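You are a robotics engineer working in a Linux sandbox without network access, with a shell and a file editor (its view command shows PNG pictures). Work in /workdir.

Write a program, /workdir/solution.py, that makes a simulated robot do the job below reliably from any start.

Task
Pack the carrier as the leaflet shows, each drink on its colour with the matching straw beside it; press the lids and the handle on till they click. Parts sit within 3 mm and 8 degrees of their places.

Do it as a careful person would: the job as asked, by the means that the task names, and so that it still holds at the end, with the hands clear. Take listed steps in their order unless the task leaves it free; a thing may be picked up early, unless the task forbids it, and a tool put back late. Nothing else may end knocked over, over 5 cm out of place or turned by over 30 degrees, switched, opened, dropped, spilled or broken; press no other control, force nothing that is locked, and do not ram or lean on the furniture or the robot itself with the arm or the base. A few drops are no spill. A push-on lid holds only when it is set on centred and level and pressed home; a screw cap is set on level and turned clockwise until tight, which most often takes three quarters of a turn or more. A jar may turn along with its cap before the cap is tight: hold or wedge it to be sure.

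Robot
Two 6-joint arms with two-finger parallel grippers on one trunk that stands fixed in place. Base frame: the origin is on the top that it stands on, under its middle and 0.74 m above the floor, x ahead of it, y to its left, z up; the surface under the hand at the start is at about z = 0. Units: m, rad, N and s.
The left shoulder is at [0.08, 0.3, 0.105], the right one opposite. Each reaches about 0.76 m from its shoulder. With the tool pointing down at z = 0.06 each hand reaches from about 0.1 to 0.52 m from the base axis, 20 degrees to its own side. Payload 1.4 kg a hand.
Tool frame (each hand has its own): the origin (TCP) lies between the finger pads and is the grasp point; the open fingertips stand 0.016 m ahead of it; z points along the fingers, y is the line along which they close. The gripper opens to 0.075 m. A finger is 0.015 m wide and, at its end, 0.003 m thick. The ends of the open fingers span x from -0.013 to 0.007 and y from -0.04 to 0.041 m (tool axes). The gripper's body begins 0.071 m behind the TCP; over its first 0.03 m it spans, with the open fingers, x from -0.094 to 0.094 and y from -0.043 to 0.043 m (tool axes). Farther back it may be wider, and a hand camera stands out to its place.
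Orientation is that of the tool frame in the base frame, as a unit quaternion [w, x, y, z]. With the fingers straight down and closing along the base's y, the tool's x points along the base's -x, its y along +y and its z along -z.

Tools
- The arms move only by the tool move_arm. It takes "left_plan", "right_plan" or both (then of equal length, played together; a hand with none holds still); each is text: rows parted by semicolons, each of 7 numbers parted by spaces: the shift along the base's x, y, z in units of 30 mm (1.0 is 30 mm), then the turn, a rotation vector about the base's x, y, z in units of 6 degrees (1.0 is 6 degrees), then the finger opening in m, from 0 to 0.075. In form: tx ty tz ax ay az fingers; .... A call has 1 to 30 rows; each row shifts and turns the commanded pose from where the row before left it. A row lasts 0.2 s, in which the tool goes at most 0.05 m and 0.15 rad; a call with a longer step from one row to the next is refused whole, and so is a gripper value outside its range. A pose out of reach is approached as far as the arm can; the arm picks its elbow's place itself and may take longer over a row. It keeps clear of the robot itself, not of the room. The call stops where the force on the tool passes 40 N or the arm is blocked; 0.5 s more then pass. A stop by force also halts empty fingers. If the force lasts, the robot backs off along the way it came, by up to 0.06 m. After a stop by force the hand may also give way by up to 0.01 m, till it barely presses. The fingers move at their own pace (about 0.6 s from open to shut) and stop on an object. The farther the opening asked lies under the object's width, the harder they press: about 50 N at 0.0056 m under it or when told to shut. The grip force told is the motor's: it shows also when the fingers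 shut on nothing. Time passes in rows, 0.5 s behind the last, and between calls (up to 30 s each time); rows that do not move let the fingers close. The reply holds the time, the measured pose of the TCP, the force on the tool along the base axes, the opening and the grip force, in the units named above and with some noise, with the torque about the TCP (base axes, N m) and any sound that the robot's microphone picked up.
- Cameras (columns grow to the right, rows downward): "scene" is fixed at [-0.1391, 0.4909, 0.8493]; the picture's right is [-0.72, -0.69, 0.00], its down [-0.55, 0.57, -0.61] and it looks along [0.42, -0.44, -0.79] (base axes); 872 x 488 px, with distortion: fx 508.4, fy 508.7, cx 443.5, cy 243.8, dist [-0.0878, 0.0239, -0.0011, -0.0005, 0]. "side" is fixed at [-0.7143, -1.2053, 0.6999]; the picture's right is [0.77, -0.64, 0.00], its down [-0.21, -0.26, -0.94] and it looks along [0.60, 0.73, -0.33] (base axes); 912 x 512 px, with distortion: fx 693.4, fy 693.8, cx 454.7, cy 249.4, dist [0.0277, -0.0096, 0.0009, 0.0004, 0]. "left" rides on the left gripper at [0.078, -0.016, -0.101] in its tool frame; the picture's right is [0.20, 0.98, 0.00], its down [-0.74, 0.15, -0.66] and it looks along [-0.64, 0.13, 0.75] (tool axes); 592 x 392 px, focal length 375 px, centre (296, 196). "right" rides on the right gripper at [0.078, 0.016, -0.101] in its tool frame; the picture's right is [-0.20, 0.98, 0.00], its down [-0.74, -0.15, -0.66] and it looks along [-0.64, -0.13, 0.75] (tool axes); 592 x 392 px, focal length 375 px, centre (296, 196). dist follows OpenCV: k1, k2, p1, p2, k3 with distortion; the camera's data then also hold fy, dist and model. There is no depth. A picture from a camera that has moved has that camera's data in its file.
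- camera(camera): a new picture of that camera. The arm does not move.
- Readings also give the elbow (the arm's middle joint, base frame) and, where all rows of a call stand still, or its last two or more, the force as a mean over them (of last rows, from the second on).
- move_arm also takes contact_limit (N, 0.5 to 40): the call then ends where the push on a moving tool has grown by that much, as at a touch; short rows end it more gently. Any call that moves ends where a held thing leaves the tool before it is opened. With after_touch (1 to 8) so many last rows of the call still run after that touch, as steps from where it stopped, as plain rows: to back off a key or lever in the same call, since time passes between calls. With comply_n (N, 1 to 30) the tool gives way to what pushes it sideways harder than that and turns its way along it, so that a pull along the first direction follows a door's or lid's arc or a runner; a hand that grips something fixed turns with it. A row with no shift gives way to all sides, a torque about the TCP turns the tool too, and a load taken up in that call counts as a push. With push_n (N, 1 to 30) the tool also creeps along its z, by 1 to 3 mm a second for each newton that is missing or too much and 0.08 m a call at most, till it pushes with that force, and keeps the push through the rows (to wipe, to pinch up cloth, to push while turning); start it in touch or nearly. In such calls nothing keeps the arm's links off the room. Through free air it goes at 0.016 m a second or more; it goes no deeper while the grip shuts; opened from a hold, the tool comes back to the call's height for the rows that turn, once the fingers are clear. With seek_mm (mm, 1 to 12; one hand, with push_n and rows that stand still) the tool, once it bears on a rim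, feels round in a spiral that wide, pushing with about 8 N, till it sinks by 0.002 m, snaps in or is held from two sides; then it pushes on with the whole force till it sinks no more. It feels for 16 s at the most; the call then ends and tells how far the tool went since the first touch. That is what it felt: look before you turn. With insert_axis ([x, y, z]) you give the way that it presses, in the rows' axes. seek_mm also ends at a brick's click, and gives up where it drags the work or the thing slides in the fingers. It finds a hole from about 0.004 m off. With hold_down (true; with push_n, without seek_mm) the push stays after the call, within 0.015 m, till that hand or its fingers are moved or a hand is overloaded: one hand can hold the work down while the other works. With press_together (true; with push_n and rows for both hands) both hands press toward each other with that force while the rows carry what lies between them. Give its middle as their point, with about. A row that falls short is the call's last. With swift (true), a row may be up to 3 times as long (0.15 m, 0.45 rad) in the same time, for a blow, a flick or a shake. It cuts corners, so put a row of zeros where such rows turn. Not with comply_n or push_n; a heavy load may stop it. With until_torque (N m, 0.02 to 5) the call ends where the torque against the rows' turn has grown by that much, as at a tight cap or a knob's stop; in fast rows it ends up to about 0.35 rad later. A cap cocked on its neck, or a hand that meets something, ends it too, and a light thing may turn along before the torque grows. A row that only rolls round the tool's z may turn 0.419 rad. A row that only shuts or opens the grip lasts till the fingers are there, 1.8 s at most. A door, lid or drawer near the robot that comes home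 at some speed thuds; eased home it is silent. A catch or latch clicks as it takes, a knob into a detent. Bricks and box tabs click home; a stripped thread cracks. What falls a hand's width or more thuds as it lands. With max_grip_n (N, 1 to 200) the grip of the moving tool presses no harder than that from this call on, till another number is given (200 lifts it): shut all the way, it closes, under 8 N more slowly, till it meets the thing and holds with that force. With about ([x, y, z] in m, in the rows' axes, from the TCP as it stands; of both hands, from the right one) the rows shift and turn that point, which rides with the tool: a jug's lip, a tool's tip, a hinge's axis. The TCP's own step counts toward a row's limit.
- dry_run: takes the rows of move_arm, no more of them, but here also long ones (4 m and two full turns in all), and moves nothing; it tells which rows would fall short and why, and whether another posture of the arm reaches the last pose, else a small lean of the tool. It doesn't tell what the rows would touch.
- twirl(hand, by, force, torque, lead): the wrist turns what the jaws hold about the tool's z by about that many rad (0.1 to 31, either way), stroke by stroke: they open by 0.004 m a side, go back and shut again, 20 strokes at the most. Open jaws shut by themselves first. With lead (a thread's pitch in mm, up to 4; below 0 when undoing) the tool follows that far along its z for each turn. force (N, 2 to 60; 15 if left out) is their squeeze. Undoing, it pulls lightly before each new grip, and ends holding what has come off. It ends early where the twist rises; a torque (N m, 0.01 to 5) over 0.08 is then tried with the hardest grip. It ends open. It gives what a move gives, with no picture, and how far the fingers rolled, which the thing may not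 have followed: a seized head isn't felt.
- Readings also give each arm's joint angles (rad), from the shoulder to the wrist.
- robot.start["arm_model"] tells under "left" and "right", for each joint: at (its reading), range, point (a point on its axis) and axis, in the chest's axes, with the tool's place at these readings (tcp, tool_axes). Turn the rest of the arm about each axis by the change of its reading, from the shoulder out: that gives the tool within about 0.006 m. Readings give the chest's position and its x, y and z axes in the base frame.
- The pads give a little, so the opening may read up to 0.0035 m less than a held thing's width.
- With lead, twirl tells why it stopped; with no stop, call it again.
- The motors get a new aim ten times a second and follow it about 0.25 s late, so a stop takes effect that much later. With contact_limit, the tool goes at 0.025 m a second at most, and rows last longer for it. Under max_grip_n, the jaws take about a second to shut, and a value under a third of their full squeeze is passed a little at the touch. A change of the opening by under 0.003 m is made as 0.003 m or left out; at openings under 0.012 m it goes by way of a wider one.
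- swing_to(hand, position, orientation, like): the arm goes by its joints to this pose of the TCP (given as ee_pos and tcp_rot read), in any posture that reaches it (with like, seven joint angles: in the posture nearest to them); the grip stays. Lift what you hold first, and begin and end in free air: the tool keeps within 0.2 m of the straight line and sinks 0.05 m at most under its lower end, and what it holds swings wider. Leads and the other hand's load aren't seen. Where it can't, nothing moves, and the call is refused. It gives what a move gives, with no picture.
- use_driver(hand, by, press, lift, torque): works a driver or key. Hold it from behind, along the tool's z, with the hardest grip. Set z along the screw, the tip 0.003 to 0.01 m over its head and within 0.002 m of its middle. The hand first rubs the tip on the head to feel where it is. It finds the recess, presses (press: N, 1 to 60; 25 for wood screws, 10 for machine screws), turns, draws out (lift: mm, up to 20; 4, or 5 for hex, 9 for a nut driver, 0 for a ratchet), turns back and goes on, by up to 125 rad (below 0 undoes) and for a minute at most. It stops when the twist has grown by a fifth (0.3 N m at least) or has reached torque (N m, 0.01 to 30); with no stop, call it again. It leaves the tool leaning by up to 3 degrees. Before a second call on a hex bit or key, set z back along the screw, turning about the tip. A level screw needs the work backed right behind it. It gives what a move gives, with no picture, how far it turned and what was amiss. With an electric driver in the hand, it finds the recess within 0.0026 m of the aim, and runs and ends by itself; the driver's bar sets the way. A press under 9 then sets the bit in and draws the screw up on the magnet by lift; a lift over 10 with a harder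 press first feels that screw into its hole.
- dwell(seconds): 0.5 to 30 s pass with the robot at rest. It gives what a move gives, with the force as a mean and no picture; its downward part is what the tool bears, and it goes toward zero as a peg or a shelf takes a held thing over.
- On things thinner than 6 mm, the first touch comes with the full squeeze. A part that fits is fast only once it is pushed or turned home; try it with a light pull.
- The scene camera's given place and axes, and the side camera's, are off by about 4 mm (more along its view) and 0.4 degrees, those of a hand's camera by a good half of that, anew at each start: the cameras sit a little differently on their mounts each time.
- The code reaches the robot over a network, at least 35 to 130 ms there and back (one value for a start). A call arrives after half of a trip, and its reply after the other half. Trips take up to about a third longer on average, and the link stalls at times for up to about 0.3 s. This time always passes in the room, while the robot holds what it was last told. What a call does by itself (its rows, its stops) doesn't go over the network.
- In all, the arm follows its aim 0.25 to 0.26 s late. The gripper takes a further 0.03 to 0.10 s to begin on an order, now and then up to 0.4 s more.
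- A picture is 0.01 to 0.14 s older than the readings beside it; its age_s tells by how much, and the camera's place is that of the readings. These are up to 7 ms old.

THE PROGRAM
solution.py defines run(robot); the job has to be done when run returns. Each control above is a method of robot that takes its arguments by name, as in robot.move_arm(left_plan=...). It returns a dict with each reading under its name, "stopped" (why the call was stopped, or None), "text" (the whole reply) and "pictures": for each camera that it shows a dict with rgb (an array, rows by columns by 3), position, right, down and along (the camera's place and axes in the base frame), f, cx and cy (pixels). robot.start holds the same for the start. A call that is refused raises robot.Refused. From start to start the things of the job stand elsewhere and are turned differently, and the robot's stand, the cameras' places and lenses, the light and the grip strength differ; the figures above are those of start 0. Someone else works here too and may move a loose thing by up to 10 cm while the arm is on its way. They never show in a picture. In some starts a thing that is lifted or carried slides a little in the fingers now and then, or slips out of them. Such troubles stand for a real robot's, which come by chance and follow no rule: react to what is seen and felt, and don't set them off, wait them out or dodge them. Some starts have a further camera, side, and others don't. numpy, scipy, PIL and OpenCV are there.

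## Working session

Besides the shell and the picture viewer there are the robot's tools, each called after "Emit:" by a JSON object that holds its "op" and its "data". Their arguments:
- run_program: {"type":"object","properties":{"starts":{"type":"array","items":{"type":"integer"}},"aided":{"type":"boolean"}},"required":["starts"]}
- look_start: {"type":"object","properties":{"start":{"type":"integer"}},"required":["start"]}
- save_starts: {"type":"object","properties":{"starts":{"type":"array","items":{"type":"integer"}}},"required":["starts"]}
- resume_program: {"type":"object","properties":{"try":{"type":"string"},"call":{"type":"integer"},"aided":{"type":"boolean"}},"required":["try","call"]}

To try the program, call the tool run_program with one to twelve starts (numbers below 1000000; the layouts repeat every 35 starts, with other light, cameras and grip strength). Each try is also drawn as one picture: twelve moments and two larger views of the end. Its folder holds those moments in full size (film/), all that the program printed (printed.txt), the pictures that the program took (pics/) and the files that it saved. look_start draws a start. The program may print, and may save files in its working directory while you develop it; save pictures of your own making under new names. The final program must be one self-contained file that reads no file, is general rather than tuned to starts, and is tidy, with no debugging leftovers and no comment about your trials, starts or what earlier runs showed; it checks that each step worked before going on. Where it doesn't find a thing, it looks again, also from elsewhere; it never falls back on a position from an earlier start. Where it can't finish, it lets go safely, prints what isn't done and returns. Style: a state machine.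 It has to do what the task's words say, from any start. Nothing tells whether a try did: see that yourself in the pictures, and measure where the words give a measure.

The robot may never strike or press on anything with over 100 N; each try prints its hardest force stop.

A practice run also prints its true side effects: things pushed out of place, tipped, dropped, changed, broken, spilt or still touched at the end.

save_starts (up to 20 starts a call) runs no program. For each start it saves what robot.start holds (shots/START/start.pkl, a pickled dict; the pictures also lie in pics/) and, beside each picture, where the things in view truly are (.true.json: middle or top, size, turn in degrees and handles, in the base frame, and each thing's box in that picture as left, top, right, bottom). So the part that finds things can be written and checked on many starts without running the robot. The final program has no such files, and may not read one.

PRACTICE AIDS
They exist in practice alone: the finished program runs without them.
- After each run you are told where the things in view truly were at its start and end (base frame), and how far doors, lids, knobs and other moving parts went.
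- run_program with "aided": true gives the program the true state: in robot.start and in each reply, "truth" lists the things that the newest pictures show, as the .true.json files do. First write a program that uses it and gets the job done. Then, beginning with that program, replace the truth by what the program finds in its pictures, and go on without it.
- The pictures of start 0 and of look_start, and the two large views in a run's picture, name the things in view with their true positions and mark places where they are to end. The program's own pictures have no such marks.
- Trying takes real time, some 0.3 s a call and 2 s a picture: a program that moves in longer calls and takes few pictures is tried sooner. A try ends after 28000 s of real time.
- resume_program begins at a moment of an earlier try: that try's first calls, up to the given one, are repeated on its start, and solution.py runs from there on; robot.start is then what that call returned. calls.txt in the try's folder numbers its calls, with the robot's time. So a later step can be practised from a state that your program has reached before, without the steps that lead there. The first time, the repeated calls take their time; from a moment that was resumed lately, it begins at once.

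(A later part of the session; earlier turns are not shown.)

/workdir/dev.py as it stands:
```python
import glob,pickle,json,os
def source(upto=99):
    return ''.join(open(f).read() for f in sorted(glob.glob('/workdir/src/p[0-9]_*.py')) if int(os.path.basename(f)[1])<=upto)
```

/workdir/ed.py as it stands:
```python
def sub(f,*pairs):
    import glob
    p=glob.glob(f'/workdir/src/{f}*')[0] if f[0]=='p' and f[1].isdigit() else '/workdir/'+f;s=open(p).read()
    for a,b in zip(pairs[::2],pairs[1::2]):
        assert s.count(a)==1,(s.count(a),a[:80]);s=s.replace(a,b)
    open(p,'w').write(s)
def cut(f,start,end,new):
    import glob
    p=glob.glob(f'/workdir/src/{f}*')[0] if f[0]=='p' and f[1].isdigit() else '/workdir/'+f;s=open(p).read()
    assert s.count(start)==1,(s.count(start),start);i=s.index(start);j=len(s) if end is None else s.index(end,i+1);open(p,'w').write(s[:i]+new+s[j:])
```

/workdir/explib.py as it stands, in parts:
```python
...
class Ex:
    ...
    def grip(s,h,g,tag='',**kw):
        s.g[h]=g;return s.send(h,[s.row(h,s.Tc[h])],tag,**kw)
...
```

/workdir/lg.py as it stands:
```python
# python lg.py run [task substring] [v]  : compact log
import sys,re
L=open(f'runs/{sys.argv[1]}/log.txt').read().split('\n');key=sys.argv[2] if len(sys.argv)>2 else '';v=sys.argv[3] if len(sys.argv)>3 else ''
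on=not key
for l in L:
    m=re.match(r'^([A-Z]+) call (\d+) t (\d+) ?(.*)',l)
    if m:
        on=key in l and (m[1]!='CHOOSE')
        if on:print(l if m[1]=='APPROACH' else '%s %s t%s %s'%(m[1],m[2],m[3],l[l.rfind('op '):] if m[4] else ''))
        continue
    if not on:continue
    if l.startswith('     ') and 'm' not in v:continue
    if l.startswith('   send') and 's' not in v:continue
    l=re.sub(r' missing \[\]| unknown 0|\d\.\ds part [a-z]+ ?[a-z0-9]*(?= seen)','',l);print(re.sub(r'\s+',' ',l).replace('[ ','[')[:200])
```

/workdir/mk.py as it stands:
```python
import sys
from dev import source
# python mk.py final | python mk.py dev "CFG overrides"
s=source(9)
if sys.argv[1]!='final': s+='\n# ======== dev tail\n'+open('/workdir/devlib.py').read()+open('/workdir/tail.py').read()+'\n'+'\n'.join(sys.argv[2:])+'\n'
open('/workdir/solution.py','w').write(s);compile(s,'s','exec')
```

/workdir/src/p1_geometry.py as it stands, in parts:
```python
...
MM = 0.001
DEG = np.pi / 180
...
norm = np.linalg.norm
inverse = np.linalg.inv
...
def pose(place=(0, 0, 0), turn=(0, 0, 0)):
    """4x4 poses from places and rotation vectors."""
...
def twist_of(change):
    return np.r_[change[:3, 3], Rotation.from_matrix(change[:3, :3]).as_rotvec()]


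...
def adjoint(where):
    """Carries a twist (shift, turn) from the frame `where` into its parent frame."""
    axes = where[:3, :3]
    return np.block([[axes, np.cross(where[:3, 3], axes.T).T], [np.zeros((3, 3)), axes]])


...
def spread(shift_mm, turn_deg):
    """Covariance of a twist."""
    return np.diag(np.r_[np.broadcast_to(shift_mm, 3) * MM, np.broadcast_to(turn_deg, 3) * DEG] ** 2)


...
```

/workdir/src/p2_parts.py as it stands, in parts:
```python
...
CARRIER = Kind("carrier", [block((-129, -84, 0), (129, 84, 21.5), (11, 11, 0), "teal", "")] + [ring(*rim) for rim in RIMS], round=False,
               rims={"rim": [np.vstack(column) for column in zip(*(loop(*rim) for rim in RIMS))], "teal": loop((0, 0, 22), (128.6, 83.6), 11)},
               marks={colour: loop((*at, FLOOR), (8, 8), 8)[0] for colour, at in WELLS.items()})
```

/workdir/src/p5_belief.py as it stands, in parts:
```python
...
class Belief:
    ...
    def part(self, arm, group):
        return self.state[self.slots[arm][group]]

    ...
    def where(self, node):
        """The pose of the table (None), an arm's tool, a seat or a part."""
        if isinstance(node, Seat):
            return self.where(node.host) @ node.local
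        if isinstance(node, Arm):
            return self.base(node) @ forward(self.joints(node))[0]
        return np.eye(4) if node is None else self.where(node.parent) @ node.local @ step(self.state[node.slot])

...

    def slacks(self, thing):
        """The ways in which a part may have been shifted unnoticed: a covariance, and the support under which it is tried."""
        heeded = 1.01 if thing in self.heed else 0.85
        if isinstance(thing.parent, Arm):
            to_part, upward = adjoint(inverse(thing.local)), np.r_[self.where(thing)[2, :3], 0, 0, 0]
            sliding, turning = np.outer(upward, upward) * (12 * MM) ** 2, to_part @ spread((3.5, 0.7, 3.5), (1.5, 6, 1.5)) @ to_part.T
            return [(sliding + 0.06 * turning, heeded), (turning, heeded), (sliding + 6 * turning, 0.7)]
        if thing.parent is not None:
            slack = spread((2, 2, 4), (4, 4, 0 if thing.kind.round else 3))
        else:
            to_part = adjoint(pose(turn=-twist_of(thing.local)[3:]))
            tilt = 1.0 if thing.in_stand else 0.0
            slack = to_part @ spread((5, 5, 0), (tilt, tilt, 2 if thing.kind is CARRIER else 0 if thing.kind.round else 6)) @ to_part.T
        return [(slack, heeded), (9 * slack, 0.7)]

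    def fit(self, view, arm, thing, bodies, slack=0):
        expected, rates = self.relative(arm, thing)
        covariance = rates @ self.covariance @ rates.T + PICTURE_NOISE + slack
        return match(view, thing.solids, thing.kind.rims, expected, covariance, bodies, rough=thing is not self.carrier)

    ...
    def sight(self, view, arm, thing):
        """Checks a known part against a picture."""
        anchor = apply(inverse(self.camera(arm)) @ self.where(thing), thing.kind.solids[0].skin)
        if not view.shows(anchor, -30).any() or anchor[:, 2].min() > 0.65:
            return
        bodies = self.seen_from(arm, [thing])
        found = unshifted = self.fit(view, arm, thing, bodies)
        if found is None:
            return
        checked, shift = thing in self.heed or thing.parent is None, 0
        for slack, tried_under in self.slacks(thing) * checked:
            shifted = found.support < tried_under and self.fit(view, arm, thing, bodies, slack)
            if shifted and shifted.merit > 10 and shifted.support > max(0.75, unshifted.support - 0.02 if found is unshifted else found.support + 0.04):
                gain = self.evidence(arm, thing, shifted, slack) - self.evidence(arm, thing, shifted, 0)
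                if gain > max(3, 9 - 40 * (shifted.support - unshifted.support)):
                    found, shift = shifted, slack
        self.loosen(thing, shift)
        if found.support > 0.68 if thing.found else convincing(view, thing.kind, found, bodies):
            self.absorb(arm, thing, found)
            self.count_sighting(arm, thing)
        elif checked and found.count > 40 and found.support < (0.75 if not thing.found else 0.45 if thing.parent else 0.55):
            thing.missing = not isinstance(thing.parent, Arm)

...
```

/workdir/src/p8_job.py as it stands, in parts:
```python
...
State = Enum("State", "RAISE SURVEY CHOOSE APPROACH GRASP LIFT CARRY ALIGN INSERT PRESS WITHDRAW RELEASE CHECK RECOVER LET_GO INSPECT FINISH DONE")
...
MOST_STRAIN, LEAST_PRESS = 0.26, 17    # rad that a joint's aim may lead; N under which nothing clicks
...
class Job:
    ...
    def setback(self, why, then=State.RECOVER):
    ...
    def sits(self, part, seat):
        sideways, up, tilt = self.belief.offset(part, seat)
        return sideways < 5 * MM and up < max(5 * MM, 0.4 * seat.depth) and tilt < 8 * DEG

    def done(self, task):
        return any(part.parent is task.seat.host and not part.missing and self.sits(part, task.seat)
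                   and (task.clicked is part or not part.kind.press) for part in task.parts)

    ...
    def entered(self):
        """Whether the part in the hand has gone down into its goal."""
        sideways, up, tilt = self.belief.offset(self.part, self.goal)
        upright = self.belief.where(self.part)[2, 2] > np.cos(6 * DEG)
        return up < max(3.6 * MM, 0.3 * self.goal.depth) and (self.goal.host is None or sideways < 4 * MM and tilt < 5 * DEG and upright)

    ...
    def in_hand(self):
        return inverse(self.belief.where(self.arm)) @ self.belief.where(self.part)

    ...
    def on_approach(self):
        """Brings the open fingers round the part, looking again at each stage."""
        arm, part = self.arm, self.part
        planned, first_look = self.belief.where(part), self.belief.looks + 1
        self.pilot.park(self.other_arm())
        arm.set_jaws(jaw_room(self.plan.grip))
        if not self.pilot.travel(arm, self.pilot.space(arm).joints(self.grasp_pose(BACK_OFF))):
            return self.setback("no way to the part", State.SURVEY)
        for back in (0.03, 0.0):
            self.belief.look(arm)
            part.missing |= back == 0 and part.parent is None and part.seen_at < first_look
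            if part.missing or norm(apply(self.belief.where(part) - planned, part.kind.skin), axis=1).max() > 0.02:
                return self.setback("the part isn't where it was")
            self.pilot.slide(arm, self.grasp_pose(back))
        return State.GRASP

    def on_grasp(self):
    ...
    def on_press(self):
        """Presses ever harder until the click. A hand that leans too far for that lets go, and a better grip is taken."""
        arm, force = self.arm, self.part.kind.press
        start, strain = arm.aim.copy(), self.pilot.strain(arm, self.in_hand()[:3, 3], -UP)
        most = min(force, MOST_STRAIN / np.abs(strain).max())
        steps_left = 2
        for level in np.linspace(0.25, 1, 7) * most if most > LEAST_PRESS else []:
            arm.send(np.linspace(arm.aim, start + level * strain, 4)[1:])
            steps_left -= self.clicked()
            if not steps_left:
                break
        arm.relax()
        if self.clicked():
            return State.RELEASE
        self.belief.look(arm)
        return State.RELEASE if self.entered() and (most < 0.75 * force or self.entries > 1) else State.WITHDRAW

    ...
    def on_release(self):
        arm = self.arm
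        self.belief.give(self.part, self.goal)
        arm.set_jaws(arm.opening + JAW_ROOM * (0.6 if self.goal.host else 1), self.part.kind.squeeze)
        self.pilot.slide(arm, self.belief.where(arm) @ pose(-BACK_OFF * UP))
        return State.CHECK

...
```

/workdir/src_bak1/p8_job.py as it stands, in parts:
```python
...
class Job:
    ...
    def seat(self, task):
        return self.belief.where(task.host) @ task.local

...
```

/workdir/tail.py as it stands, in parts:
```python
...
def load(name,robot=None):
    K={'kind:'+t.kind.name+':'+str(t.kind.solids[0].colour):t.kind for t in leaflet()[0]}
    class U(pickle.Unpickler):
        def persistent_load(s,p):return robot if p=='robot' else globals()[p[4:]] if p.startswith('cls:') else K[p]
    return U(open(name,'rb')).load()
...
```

```bash
cd /workdir && python lg.py 015_start9 "lid of the blue" s | cut -c1-210 | head -90
```

```text
APPROACH call 205 t 332 lid of the blue drink right lean 15 grip (0, 0, 28)  op 51.7
 look 59 right seen 1 true [360. -245. 14.] tilt 0 yaw -90.0 err-vs-host [0.2 -0.2 -0.6]
 look 60 right seen 1 true [360. -245. 14.] tilt 0 yaw -90.0 err-vs-host [0.2 -0.2 -0.6]
GRASP 213 t350 op 58.7
 look 61 right seen 1 true [360. -245. 14.] tilt 0 yaw -90.0 err-vs-host [0.2 -0.2 -0.6]
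 settle 4 steps [-0.8 2.3 0.3] [0.1 0. 0.4] -> [0.1 -0.3 1.7] [-0.4 -0.4 -0.1] 1.1
LIFT 219 t355 op 39.8
 send 7 tcp [357.4 -246.5 52.1] lag [-1.5 -25.1 -15.1 14.5 -7.3 11.1] F [0.6 1.4 -3.2] op 39.8
 look 62 right seen 1 true [361. -244. 37.] tilt 0 yaw -90.0 err-vs-host [0.3 -0.8 -0.8] | off [247.4 -19.8 -61.2] tilt 0.6 doubt [0.8 0.5 1.2]
CARRY 221 t357 op 39.8
ALIGN 224 t364 op 39.8
 look 63 right seen 1 true [337. 4. 117.] tilt 1 yaw -79.0 err-vs-host [0.4 0.1 -1.2] | off [-1.2 3.9 19.2] tilt 0.2 doubt [0.7 0.4 0.6]
 look 64 right seen 1 true [335. 2. 107.] tilt 1 yaw -79.0 err-vs-host [0.5 0.4 -0.8] | off [-0.1 1.7 9.7] tilt 0.7 doubt [0.6 0.3 0.6]
 settle 4 steps [-1.6 -0.2 1.3] [0.3 -0.1 0.3] -> [-0.2 -0.1 -1.5] [-0.5 -0.1 2.9] 0.8
INSERT 231 t371 op 39.8
 send 7 tcp [330.4 1.8 112.6] lag [-1.6 26.7 2.4 -6.4 -5. 9.7] F [0.4 -1.4 3.7] op 39.8
 look 65 right seen 1 true [335. 3. 98.] tilt 0 yaw -82.0 err-vs-host [-0.4 -0.2 -0.9] | off [-0.6 0.8 0.5] tilt 0.2 doubt [0.5 0.3 0.5]
PRESS 233 t373 op 39.8
 send 3 tcp [330.4 1.6 111.4] lag [-0.8 62.9 27.9 9. -6.7 11.7] F [-1.4 -1.5 10. ] op 39.8
 send 3 tcp [330.6 1.3 110.7] lag [-0.7 80.3 41.6 15.8 -4.6 11.6] F [-4. -3.7 13.3] op 39.8
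 send 3 tcp [330.5 1.4 110.1] lag [-0.8 98. 55.3 23.4 -4.7 11.6] F [-2. -2.2 19.3] op 39.8
 TEXT None ['heard: snap']
 send 3 tcp [330.3 0.8 108.5] lag [0.1 113.5 68.3 29.1 -6.4 11.6] F [-1.1 -0.5 22.4] op 39.8
 send 3 tcp [328.8 0.5 104.9] lag [-1.5 125.1 80. 33.4 -4.2 11.5] F [-1.8 -1.7 24.9] op 39.8
 send 7 tcp [330.2 1.4 111.8] lag [1.1 6.5 6.6 -1.4 -3.7 4.9] F [1.1 0.2 4.5] op 39.8
RELEASE 239 t382 op 39.8
 send 1 tcp [330.3 1.3 111.8] lag [1.3 6.5 6.5 -1.5 -3.6 4.9] F [-0.8 -0.5 -0.2] op 51.7
 send 11 tcp [318.6 -7.3 171.9] lag [12.6 -27.2 -7.9 3.7 -13.6 12.5] F [0.3 -1. -2.8] op 51.7
CHECK 241 t386 op 51.7
 look 66 right seen 1 true [335. 2. 97.] tilt 0 yaw -82.0 err-vs-host [0.2 0.1 -0.4] | off [0. 0.3 0. ] tilt 0.1 doubt [0.4 0.4 0.3]
SURVEY 242 t386 op 51.7
APPROACH call 555 t 895 lid of the blue drink right lean 15 grip (0, 0, 28)  op 29.3
 SHIFT lid 3 seat [0.6 -0.6 1.9] [-11.4 -1.9 -0. ]
 look 150 right seen 1 true [335. 2. 97.] tilt 0 yaw -82.0 err-vs-host [0.3 -0.1 -0.4] | off [0.3 0.1 0. ] tilt 1.1 doubt [1.6 1. 1.8]
 look 151 right seen 1 true [335. 2. 97.] tilt 0 yaw -82.0 err-vs-host [0.2 -0. -0.4] | off [0.2 0.1 0.1] tilt 0.8 doubt [1. 0.6 1.2]
GRASP 562 t910 op 59.2
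 look 152 right seen 1 true [335. 2. 97.] tilt 0 yaw -82.0 err-vs-host [0.2 -0.1 -0.4] | off [0.3 0.1 0.1] tilt 0.7 doubt [0.8 0.5 0.9]
 settle 2 steps [-3.3 0.8 -2.3] [-0.3 0.2 0.3] -> [-0.2 0.4 -0.6] [-0. -0.2 0.1] 0.5
PRESS 566 t914 op 39.6
 send 3 tcp [329.9 1.7 111.5] lag [5. 47.5 39.3 -3.5 12.3 5.4] F [1. -1.1 10.2] op 39.6
 send 3 tcp [329.8 2. 110.8] lag [4.6 65.1 52.6 0.8 11.5 5. ] F [0. -1.6 14.4] op 39.6
 send 3 tcp [330. 1.8 110.1] lag [5.2 83.9 63.3 7.1 11.2 4.7] F [1.1 0.7 18.1] op 39.6
 send 3 tcp [329.3 0.9 108.8] lag [5.8 103.4 71.1 11.9 9.9 4.2] F [0.8 0.2 22.3] op 39.6
 send 3 tcp [329.1 1.4 107.4] lag [4.9 118.5 85. 16.2 9.8 4.1] F [-1.3 -2.1 22.9] op 39.6
 send 3 tcp [328.8 0.7 103. ] lag [5.3 128.8 94.4 21.2 9.3 3.8] F [0.2 -1.7 25.5] op 39.8
 send 3 tcp [328.5 1. 102.2] lag [4.1 147.8 104.8 28.1 10.6 3.5] F [0.6 0.4 30.9] op 39.8
 send 8 tcp [330.4 2.1 111.9] lag [2.8 7.5 15.1 -7.1 3.1 1.1] F [-2. -3.5 1.3] op 39.6
 look 153 right seen 1 true [335. 2. 97.] tilt 0 yaw -82.0 err-vs-host [0.4 0.7 -0.9] | off [-0.4 0.4 -0.5] tilt 1.1 doubt [0.7 0.4 0.7]
WITHDRAW 575 t925 op 39.6
 send 7 tcp [330.6 0.9 127.5] lag [-1.6 7.6 -22.9 8.9 3.2 3.2] F [-6. -4.6 -5.1] op 39.6
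ALIGN 576 t928 op 39.6
 look 154 right seen 1 true [334. 2. 113.] tilt 1 yaw -82.0 err-vs-host [-1.6 -0.1 13.5] | off [-0.7 -0.7 15. ] tilt 2.0 doubt [1.1 1. 0.7]
 SHIFT blue drink seat [-2.3 0.2 4.4] [0.3 0.1 0. ]
 look 155 right seen 1 true [334. 1. 103.] tilt 1 yaw -82.0 err-vs-host [-0.6 -0.4 1.2] | off [1.3 -0.7 1.6] tilt 0.3 doubt [1.3 0.8 1.8]
 look 156 left seen 1 true [334. 1. 104.] tilt 1 yaw -82.0 err-vs-host [-0.4 0.4 -1.5] | off [0.1 -0.2 -0. ] tilt 0.5 doubt [0.5 0.5 0.5]
 settle 4 steps [0.3 0.3 11. ] [1.2 -1. -0.3] -> [0.1 0.2 -1.3] [-0.8 -0. -1.7] 0.8
INSERT 588 t950 op 39.6
 send 7 tcp [330.9 3. 130.1] lag [-0.6 29.8 -0.2 -25.8 8.6 -6.9] F [-4.4 -3.9 1.1] op 39.6
 look 157 right seen 1 true [335. 5. 116.] tilt 3 yaw -80.0 err-vs-host [2.2 6. 11.6] | off [-3.7 2.4 12.1] tilt 1.9 doubt [0.6 0.6 0.6]
WITHDRAW 590 t952 op 39.6
 send 3 tcp [331.1 3.1 138.1] lag [0.4 0.9 -4.6 -5.3 6.6 -4.7] F [-5. -5.1 -4.6] op 39.6
ALIGN 591 t954 op 39.6
 SHIFT blue drink seat [-17.4 7.1 -10.8] [1.9 3.6 -0. ]
 look 158 right seen 1 true [335. 5. 123.] tilt 3 yaw -80.0 err-vs-host [-2.6 -9.9 36.5] | off [6.2 -2.3 37.6] tilt 1.9 doubt [1.8 1. 2.5]
 look 159 right seen 1 true [331. 2. 116.] tilt 5 yaw -82.0 err-vs-host [-4.1 -10.1 28.8] | off [7.9 -6. 30.2] tilt 0.8 doubt [1.7 0.9 2.6]
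 SHIFT blue drink seat [3.7 -1.9 1.5] [1.6 2.2 0. ]
 look 160 left seen 1 true [331. 2. 116.] tilt 5 yaw -82.0 err-vs-host [-2.1 -4.2 27.9] | off [0. -1.1 28.9] tilt 2.4 doubt [1.8 1.8 1.8]
 settle 12 steps [2.2 3.5 -17.6] [3.1 -1.1 0.1] -> [2.1 4.7 -15.2] [0.9 0.1 2.1] 8.9
WITHDRAW 610 t979 op 39.6
 send 2 tcp [328.1 -2.8 127.3] lag [5.1 87.4 49.6 -51.7 15.5 -4.3] F [-4.7 -6.5 16.9] op 39.6
ALIGN 611 t980 op 39.6
 SHIFT blue drink seat [-9.7 5.2 15.3] [3.3 6. 0. ]
 look 161 right seen 1 true [334. -1. 115.] tilt 8 yaw -84.0 err-vs-host [-0.6 -0.9 0.9] | off [1.2 -0.9 1.9] tilt 0.8 doubt [1.4 0.8 2. ]
 look 162 right seen 1 true [335. 0. 117.] tilt 7 yaw -82.0 err-vs-host [-0.6 -1.2 3. ] | off [1.6 -0.3 4. ] tilt 0.2 doubt [1.1 0.6 1.5]
 look 163 left seen 1 true [335. 1. 117.] tilt 7 yaw -82.0 err-vs-host [-0.3 -0.2 0.4] | off [-0.3 0.1 1.1] tilt 0.2 doubt [0.4 0.4 0.5]
 settle 3 steps [0.8 -0. 9.8] [1. -0.7 0.7] -> [0.2 0.2 -2.1] [-0.2 0.8 -0.5] 1.1
INSERT 622 t1000 op 39.6
 send 7 tcp [332.6 -2.9 132.3] lag [3.4 13.8 2.5 -12. -8.4 -1.4] F [-1. 0.8 0.3] op 39.6
 look 164 right seen 1 true [337. 1. 117.] tilt 7 yaw -81.0 err-vs-host [-0.7 -0.9 -0.7] | off [0.5 -0.2 0.2] tilt 0.4 doubt [1.2 0.8 1.6]
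 send 21 tcp [223.6 111.4 232.5] lag [-7.4 -4.6 21.8 0.9 -14.5 -8.6] F [1. 1.1 2.4] op 33.7
 send 2 tcp [227.1 96. 221.4] lag [-4.3 8.7 18.2 -35.5 -17.7 -8. ] F [0.5 1.8 2.5] op 33.7
 look 165 left seen 1 true [337. 0. 116.] tilt 7 yaw -81.0 err-vs-host [-0.5 0.2 -0.6] | off [0.4 0. 0.3] tilt 0.3 doubt [0.5 0.5 0.5]
 send 3 tcp [221. 98. 265.2] lag [6.7 -3.5 -5. -28.1 -18.6 11.8] F [-0.3 -1.8 -3. ] op 33.7
 send 22 tcp [267.4 576.2 313.7] lag [-0.6 -1.8 2.7 -27.2 13.4 9.4] F [-0.9 -1.6 -4.9] op 33.7
WITHDRAW 629 t1016 op 39.6
 send 6 tcp [330.6 -3.2 146.5] lag [-4.2 5.2 -26. 5.8 -4.4 0.7] F [-5.3 -4.1 -6.3] op 39.6
ALIGN 630 t1018 op 39.6
 look 166 right seen 1 true [336. -1. 131.] tilt 7 yaw -81.0 err-vs-host [3.3 2.6 33.7] | off [1.6 1.4 34.3] tilt 6.1 doubt [1.1 1.1 0.4]
 SHIFT blue drink seat [-0.7 2.4 4.5] [0.3 0.4 -0. ]
 look 167 right seen 1 true [336. 0. 104.] tilt 1 yaw -82.0 err-vs-host [-0.7 -1. 0.4] | off [1.5 -0.7 1.9] tilt 0.3 doubt [1.2 0.8 1.7]Traceback (most recent call last):
  File "/workdir/lg.py", line 14, in <module>
    l=re.sub(r' missing \[\]| unknown 0|\d\.\ds part [a-z]+ ?[a-z0-9]*(?= seen)','',l);print(re.sub(r'\s+',' ',l).replace('[ ','[')[:200])
                                                                                       ~~~~~^^^^^^^^^^^^^^^^^^^^^^^^^^^^^^^^^^^^^^^^^^^^^^
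BrokenPipeError: [Errno 32] Broken pipe
```

```bash
cd /workdir && cat > an44.py <<'E'
# in-hand shift between take and first insert, per carry
from rp import *
for run in sys.argv[1:]:
    fs=sorted(glob.glob(f'runs/{run}/st/[0-9]*.pkl'));L0=None;out=[];n=0
    for f in fs:
        st=os.path.basename(f)[5:-4]
        if st=='LIFT':d=load(f);j=d['job'];L0=j.in_hand();op=j.arm.opening;Lc=None
        elif st=='CARRY' and L0 is not None and Lc is None:Lc=load(f)['job'].in_hand()
        elif st=='INSERT' and L0 is not None:
            j=load(f)['job'];n+=1
            p=np.r_[np.multiply(j.plan.grip.point,MM),1]
            def sh(L):return (inverse(L0)@L@p-p)[:3]*1000
            s=sh(j.in_hand());t=twist_of(inverse(L0)@j.in_hand())[3:]/DEG
            if norm(s)>2.5 or norm(t[:2])>4:out.append('%s#%d lift%s all%s rot%s dop%.1f'%(j.part.name,n,sh(Lc),s,t,(j.arm.opening-op)*1000))
            L0=None
    print(run,n,*['\n    '+o for o in out])
E
OMP_NUM_THREADS=1 timeout 500 python an44.py $(ls runs | grep '^01[245]')
```

```text
012_start1 17 
    handle#17 lift[ 0.   1.1 -2.6] all[-0.   0.8 -3.3] rot[-1.   0.1 -0.1] dop0.0
012_start10 15 
    pink drink#1 lift[-0.  0.  0.] all[ -0.8  -0.3 -19.7] rot[-0.7  2.6  8. ] dop1.3 
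    yellow drink#3 lift[-1.5 -2.4 -8.6] all[-1.2 -1.9 -9.7] rot[ 0.6 -1.1  1. ] dop1.2 
    blue drink#4 lift[-0.2 -0.2 -0.1] all[-2.6 -4.4  2.5] rot[ 0.9 -0.5  0.5] dop-0.7 
    bottle#10 lift[ 0.4 -0.6 -0.9] all[ 0.2 -1.2 -6.4] rot[ 1.4 -0.6  0. ] dop-0.2
012_start29 17
012_start7 15
014_start1 15
014_start29 16 
    bottle#9 lift[ 0.1 -0.1  0.1] all[ 1.6  0.5 -1.2] rot[-1.5  4.   0.3] dop0.0
014_start4 15
014_start7 15
015_start11 15 
    yellow drink#1 lift[-0.1 -0.1 -0.1] all[ -0.4  -1.3 -21.8] rot[-0.8  0.6 -0. ] dop1.3
015_start12 15 
    handle#15 lift[ 0.1 -0.3  0.2] all[ 0.3 -0.5 -3.8] rot[ 0.1  0.2 -0.2] dop0.0
015_start13 15
015_start15 15
015_start16 15 
    ice pack#10 lift[-0.  -0.4  0. ] all[ 0.  -0.5 -3.7] rot[-0.4  0.1 -0.2] dop0.0
015_start17 15 
    ice pack#9 lift[ 0.  -0.2 -0.2] all[-0.   0.8 -4.2] rot[-0.5 -0.1  0.2] dop0.0 
    handle#15 lift[ 0.1 -0.7  0.5] all[ 0.  -0.7 -4.7] rot[-0.7  0.1  0.1] dop-0.3
015_start18 15
015_start19 15
015_start20 15
015_start9 15
```

```bash
cd /workdir && for r in 015_start11 015_start12 015_start16 015_start9; do grep -A14 "SHIFT .* seat" runs/$r/log.txt | grep "SHIFT\|  look" | head -4 | cut -c1-170; done
```

```text
  SHIFT yellow drink seat [-0.2  2.4  7.2] [ 4.4  0.1 -0. ]
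  look 143 right 0.9s  missing [] unknown 0
  SHIFT green drink seat [ 2.6  0.3 -4. ] [ 0.1 -4.  -0. ]
  look 64 left 0.9s part lid 4 seen 1 true [265. 147. 121.] tilt 1 yaw -40.0 err-vs-host [-1.1  0.4  2.5] | off [ 6.4  3.7 26.7] tilt 4.2 doubt [1.1 1.2 1.9] missing [] u
  SHIFT blue drink seat [ 0.6 -0.3 -0.3] [ 0.1  5.6 -0. ]
  look 75 left 0.8s part lid 1 seen 1 true [266. 237. 102.] tilt 1 yaw -100.0 err-vs-host [-1.3 -0.3  0.2] | off [-3.  -0.2  4.5] tilt 5.9 doubt [1.4 0.6 1.6] missing [] 
  SHIFT yellow drink seat [-0.6  0.3  0.7] [-1.4  2.7 -0. ]
  look 77 left 0.7s part lid 1 seen 1 true [304. 266. 103.] tilt 1 yaw -70.0 err-vs-host [-0.8 -0.2 -1.8] | off [-1.6 -0.3  4.7] tilt 4.2 doubt [1.4 0.6 1.5] missing [] u
  SHIFT lid 3 seat [-0.8  1.2 -2.2] [10.5  2.8  0. ]
  look 148 right 0.7s  missing [] unknown 0
  SHIFT lid 3 seat [ 0.6 -0.6  1.9] [-11.4  -1.9  -0. ]
  look 150 right 0.7s part lid 3 seen 1 true [335.   2.  97.] tilt 0 yaw -82.0 err-vs-host [ 0.3 -0.1 -0.4] | off [0.3 0.1 0. ] tilt 1.1 doubt [1.6 1.  1.8] missing [] un
```

```bash
cd /workdir && python zoom.py 015_start11:143:yellow_drink 015_start12:64:green_drink 015_start12:75:blue_drink 015_start16:77:yellow_drink 015_start9:148:lid_3 015_start15:128:handle 015_start15:129:handle 015_start20:40:carrier; grep -A14 "SHIFT" runs/015_start15/log.txt runs/015_start20/log.txt | grep "SHIFT\|  look" | cut -c1-150
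```

```text
runs/015_start15/log.txt:  SHIFT handle table [ 5.5  5.8 -0. ] [ 0.1  2.4 12.5]
runs/015_start15/log.txt-  look 79 left 0.8s part ice pack seen 1 true [333.  59.  67.] tilt 1 yaw -174.0 err-vs-host [ 0.  -1.1  0.8] | off [ 1.9 -3.
runs/015_start15/log.txt:  SHIFT handle table [ 6.9 -1.2  0.3] [-0.3 -0.4  0.9]
runs/015_start15/log.txt-  look 80 left 0.7s part ice pack seen 1 true [334.  58.  61.] tilt 1 yaw -174.0 err-vs-host [-0.6 -0.5  0.2] | off [ 0.9 -2.
runs/015_start15/log.txt:  SHIFT handle table [-13.1  -5.1  -0.7] [ -0.3  -1.4 -14.3]
runs/015_start15/log.txt-  look 91 right 0.4s part pink straw seen 1 true [ 470. -285.   78.] tilt 0 yaw -90.0 err-vs-host [2.5 0.2 0.4] missing [] un
runs/015_start15/log.txt-  look 92 right 0.4s part pink straw seen 1 true [ 470. -285.   78.] tilt 0 yaw -90.0 err-vs-host [2.4 0.3 0.4] missing [] un
runs/015_start15/log.txt-  look 93 right 0.4s part pink straw seen 1 true [ 470. -285.   78.] tilt 0 yaw -90.0 err-vs-host [2.5 0.2 0.4] missing [] un
runs/015_start20/log.txt:  SHIFT carrier table [-3.1  2.8  0. ] [0.  0.  0.5]
runs/015_start20/log.txt-  look 135 right 0.7s  missing [] unknown 0
```

View /workdir/view/a.png

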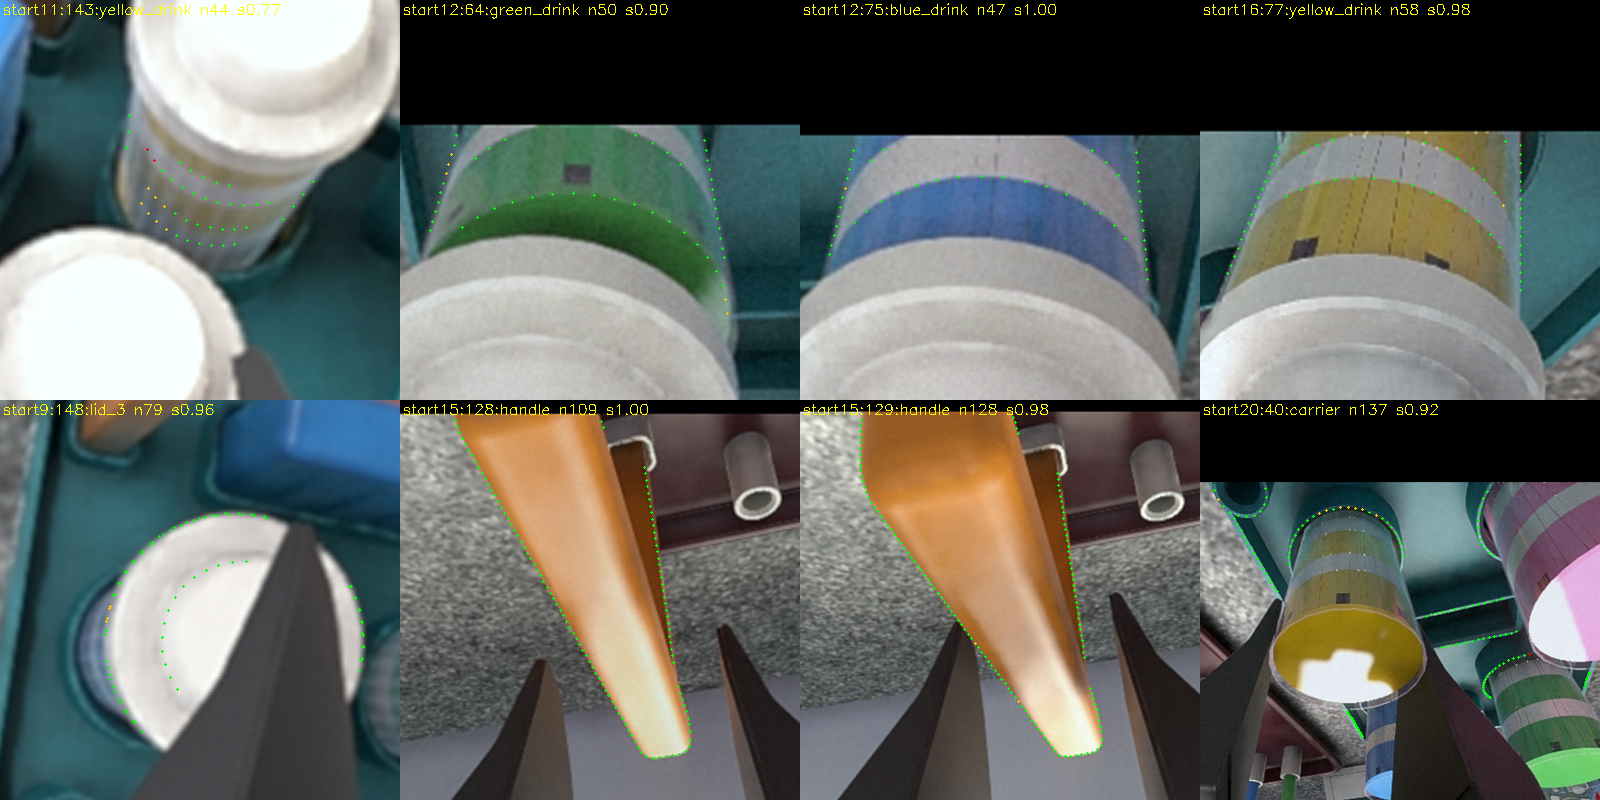

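```bash
cd /workdir && python - <<'E'
from ed import *
cut('p5','    def slacks(self, thing):','    def fit(self','''    def slacks(self, thing):
        """The ways in which a part may have been shifted unnoticed: a covariance, and the support under which it is tried."""
        if isinstance(thing.parent, Arm):
            to_part, upward = adjoint(inverse(thing.local)), np.r_[self.where(thing)[2, :3], 0, 0, 0]
            sliding, turning = np.outer(upward, upward) * (12 * MM) ** 2, to_part @ spread((3.5, 0.7, 3.5), (1.5, 6, 1.5)) @ to_part.T
            return [(sliding + 0.06 * turning, np.inf), (turning, np.inf), (sliding + 6 * turning, 0.7)]
        if thing.parent is not None:
            slack = spread((2, 2, 4), (4, 4, 0 if thing.kind.round else 3))
            return [(slack, 0.7), (9 * slack, 0.6)]
        to_part = adjoint(pose(turn=-twist_of(thing.local)[3:]))
        tilt = 1.0 if thing.in_stand else 0.0
        slack = to_part @ spread((5, 5, 0), (tilt, tilt, 2 if thing.kind is CARRIER else 0 if thing.kind.round else 6)) @ to_part.T
        return [(slack, np.inf if thing in self.heed else 0.75), (9 * slack, 0.7)]

''')
sub('p5','shifted.support > max(0.75, unshifted','shifted.support > max(0.78, unshifted')
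sub('p8','''        return any(part.parent is task.seat.host and not part.missing and self.sits(part, task.seat)
                   and (task.clicked is part or not part.kind.press) for part in task.parts)''','''        return any(part.parent is task.seat.host and not part.missing and (task.clicked is part if part.kind.press else self.sits(part, task.seat))
                   for part in task.parts)''',
'''                return self.setback("the part isn't where it was")
''','''                return self.setback("the part isn't where it was")
            if self.done(self.task):
                return State.RECOVER
''','''"""Presses ever harder until the click. A hand that leans too far for that lets go, and a better grip is taken."""''','''"""Presses ever harder until the click. Without one the part is let go, so that it settles, and is gripped anew."""''',
'return State.RELEASE if self.entered() and (most < 0.75 * force or self.entries > 1) else State.WITHDRAW','return State.RELEASE if self.entered() else State.WITHDRAW',
'''        arm, force = self.arm, self.part.kind.press
''','''        arm = self.arm
''','most = min(force, MOST_STRAIN','most = min(self.part.kind.press, MOST_STRAIN')
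E
cat > hook1.py <<'E'
def HK(job,st,spy):
    if st is State.RAISE:
        for t in job.belief.things:
            if t.kind.name=='drink':t.kind.squeeze=30
E
python mk.py dev STOP_STEP=2 "$(cat hook1.py)" HOOK=HK
```

```text
(no output)
```

Emit:
{"op": "run_program", "data": {"starts": [10,11], "aided": true}}

```text
start 10: the program ran to its end; ended at 209 s after 130 calls; force stops 0; side effects: none; picture: runs/016_start10/film.png
truly, at the start (base frame, m): cup carrier middle [0.347, 0.224, 0.022], turned -96.0 degrees; jelly drink middle [0.193, 0.488, 0.046], turned -87.0 degrees; wide straw middle [0.47, -0.085, 0.078], turned -90.0 degrees; jelly drink middle [0.272, 0.608, 0.046], turned -87.0 degrees; wide straw middle [0.47, 0.005, 0.078], turned -90.0 degrees; jelly drink middle [0.278, 0.493, 0.046], turned -87.0 degrees; wide straw middle [0.47, -0.13, 0.078], turned -90.0 degrees; jelly drink middle [0.187, 0.603, 0.046], turned -87.0 degrees; wide straw middle [0.47, -0.04, 0.078], turned -90.0 degrees; tall ice pack middle [0.367, 0.613, 0.038], turned -87.0 degrees; syrup bottle middle [0.373, 0.498, 0.039], turned -87.0 degrees; drink lid middle [0.265, -0.007, 0.014], turned -90.0 degrees; drink lid middle [0.265, -0.095, 0.014], turned -90.0 degrees; drink lid middle [0.36, -0.007, 0.014], turned -90.0 degrees; drink lid middle [0.36, -0.095, 0.014], turned -90.0 degrees; carrier handle middle [0.38, -0.18, 0.074], turned -90.0 degrees
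truly, at the end (base frame, m): cup carrier middle [0.347, 0.224, 0.022], turned -96.0 degrees; jelly drink middle [0.394, 0.281, 0.05], turned -123.0 degrees; wide straw middle [0.47, -0.085, 0.078], turned -90.0 degrees; jelly drink middle [0.382, 0.16, 0.05], turned -167.0 degrees; wide straw middle [0.47, 0.005, 0.078], turned -90.0 degrees; jelly drink middle [0.309, 0.29, 0.05], turned -138.0 degrees; wide straw middle [0.47, -0.13, 0.078], turned -90.0 degrees; jelly drink middle [0.296, 0.169, 0.05], turned -173.0 degrees; wide straw middle [0.47, -0.04, 0.078], turned -90.0 degrees; tall ice pack middle [0.367, 0.613, 0.038], turned -87.0 degrees; syrup bottle middle [0.373, 0.498, 0.039], turned -87.0 degrees; drink lid middle [0.265, -0.007, 0.014], turned -90.0 degrees; drink lid middle [0.265, -0.095, 0.014], turned -90.0 degrees; drink lid middle [0.36, -0.007, 0.014], turned -90.0 degrees; drink lid middle [0.36, -0.095, 0.014], turned -90.0 degrees; carrier handle middle [0.38, -0.18, 0.074], turned -90.0 degrees
not done: lid of the green drink
not done: lid of the blue drink
not done: lid of the yellow drink
not done: lid of the pink drink
not done: bottle
not done: ice pack
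not done: green straw
not done: blue straw
not done: yellow straw
not done: pink straw
not done: handle
done 4 calls 130 looks 41

start 11: the program ran to its end; ended at 206 s after 132 calls; force stops 0; side effects: none; picture: runs/016_start11/film.png
truly, at the start (base frame, m): cup carrier middle [0.321, 0.181, 0.022], turned 167.0 degrees; jelly drink middle [0.202, 0.495, 0.046], turned -100.0 degrees; wide straw middle [0.47, -0.085, 0.078], turned -90.0 degrees; jelly drink middle [0.305, 0.594, 0.046], turned -100.0 degrees; wide straw middle [0.47, 0.005, 0.078], turned -90.0 degrees; jelly drink middle [0.286, 0.481, 0.046], turned -100.0 degrees; wide straw middle [0.47, -0.13, 0.078], turned -90.0 degrees; jelly drink middle [0.221, 0.609, 0.046], turned -100.0 degrees; wide straw middle [0.47, -0.04, 0.078], turned -90.0 degrees; tall ice pack middle [0.399, 0.578, 0.038], turned -100.0 degrees; syrup bottle middle [0.379, 0.465, 0.039], turned -100.0 degrees; drink lid middle [0.265, -0.007, 0.014], turned -90.0 degrees; drink lid middle [0.265, -0.095, 0.014], turned -90.0 degrees; drink lid middle [0.36, -0.007, 0.014], turned -90.0 degrees; drink lid middle [0.36, -0.095, 0.014], turned -90.0 degrees; carrier handle middle [0.38, -0.18, 0.074], turned -90.0 degrees
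truly, at the end (base frame, m): cup carrier middle [0.321, 0.181, 0.022], turned 167.0 degrees; jelly drink middle [0.37, 0.126, 0.05], turned 172.0 degrees; wide straw middle [0.47, -0.085, 0.078], turned -90.0 degrees; jelly drink middle [0.251, 0.153, 0.05], turned 172.0 degrees; wide straw middle [0.47, 0.005, 0.078], turned -90.0 degrees; jelly drink middle [0.389, 0.21, 0.05], turned -157.0 degrees; wide straw middle [0.47, -0.13, 0.078], turned -90.0 degrees; jelly drink middle [0.27, 0.237, 0.05], turned 175.0 degrees; wide straw middle [0.47, -0.04, 0.078], turned -90.0 degrees; tall ice pack middle [0.399, 0.578, 0.038], turned -100.0 degrees; syrup bottle middle [0.379, 0.465, 0.039], turned -100.0 degrees; drink lid middle [0.265, -0.007, 0.014], turned -90.0 degrees; drink lid middle [0.265, -0.095, 0.014], turned -90.0 degrees; drink lid middle [0.36, -0.007, 0.014], turned -90.0 degrees; drink lid middle [0.36, -0.095, 0.014], turned -90.0 degrees; carrier handle middle [0.38, -0.18, 0.074], turned -90.0 degrees
not done: lid of the green drink
not done: lid of the blue drink
not done: lid of the yellow drink
not done: lid of the pink drink
not done: bottle
not done: ice pack
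not done: green straw
not done: blue straw
not done: yellow straw
not done: pink straw
not done: handle
done 4 calls 132 looks 43
```

```bash
cd /workdir && ls && ls runs | tail -20 && wc -l src/* && OMP_NUM_THREADS=1 timeout 200 python an44.py 016_start10 016_start11
```

```text
an1.py
an10.py
an11.py
an12.py
an13.py
an14.py
an15.py
an16.py
an17.py
an18.py
an19.py
an2.py
an20.py
an21.py
an22.py
an23.py
an24.py
an25.py
an26.py
an27.py
an28.py
an29.py
an3.py
an30.py
an31.py
an32.py
an4.py
an40.py
an41.py
an42.py
an43.py
an44.py
an5.py
an6.py
an7.py
an8.py
an9.py
ba.py
ba2.py
dev.py
devlib.py
e1.py
e2.py
e3.py
e4.py
e5.py
e6.py
e7.py
ed.py
explib.py
f1.pkl
f2.pkl
fit2.py
fit3.py
fitfinger.py
fitshape.py
g.npy
hook1.py
hookcam.py
kin.py
lg.py
mk.py
mont.py
o1.txt
o2.txt
ov.py
pics
reach.py
rp.py
runs
shots
sm.py
solution.py
src
src_bak1
src_bak2
start0
t1.py
tags.py
tail.py
tb.py
tm.py
tplan.py
view
vis0.py
zoom.py
012_start29
012_start7
013_start2
014_start1
014_start29
014_start4
014_start7
015_start11
015_start12
015_start13
015_start15
015_start16
015_start17
015_start18
015_start19
015_start20
015_start9
016_start10
016_start11
rp
  208 src/p1_geometry.py
  108 src/p2_parts.py
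  312 src/p3_vision.py
  123 src/p4_arm.py
  351 src/p5_belief.py
  309 src/p6_plan.py
   99 src/p7_pilot.py
  381 src/p8_job.py
 1891 total
016_start10 4 
    blue drink#4 lift[ -0.8  -0.4 -17.4] all[ -1.1  -0.7 -17.6] rot[ 1.6  1.5 -0. ] dop0.9
016_start11 4
```

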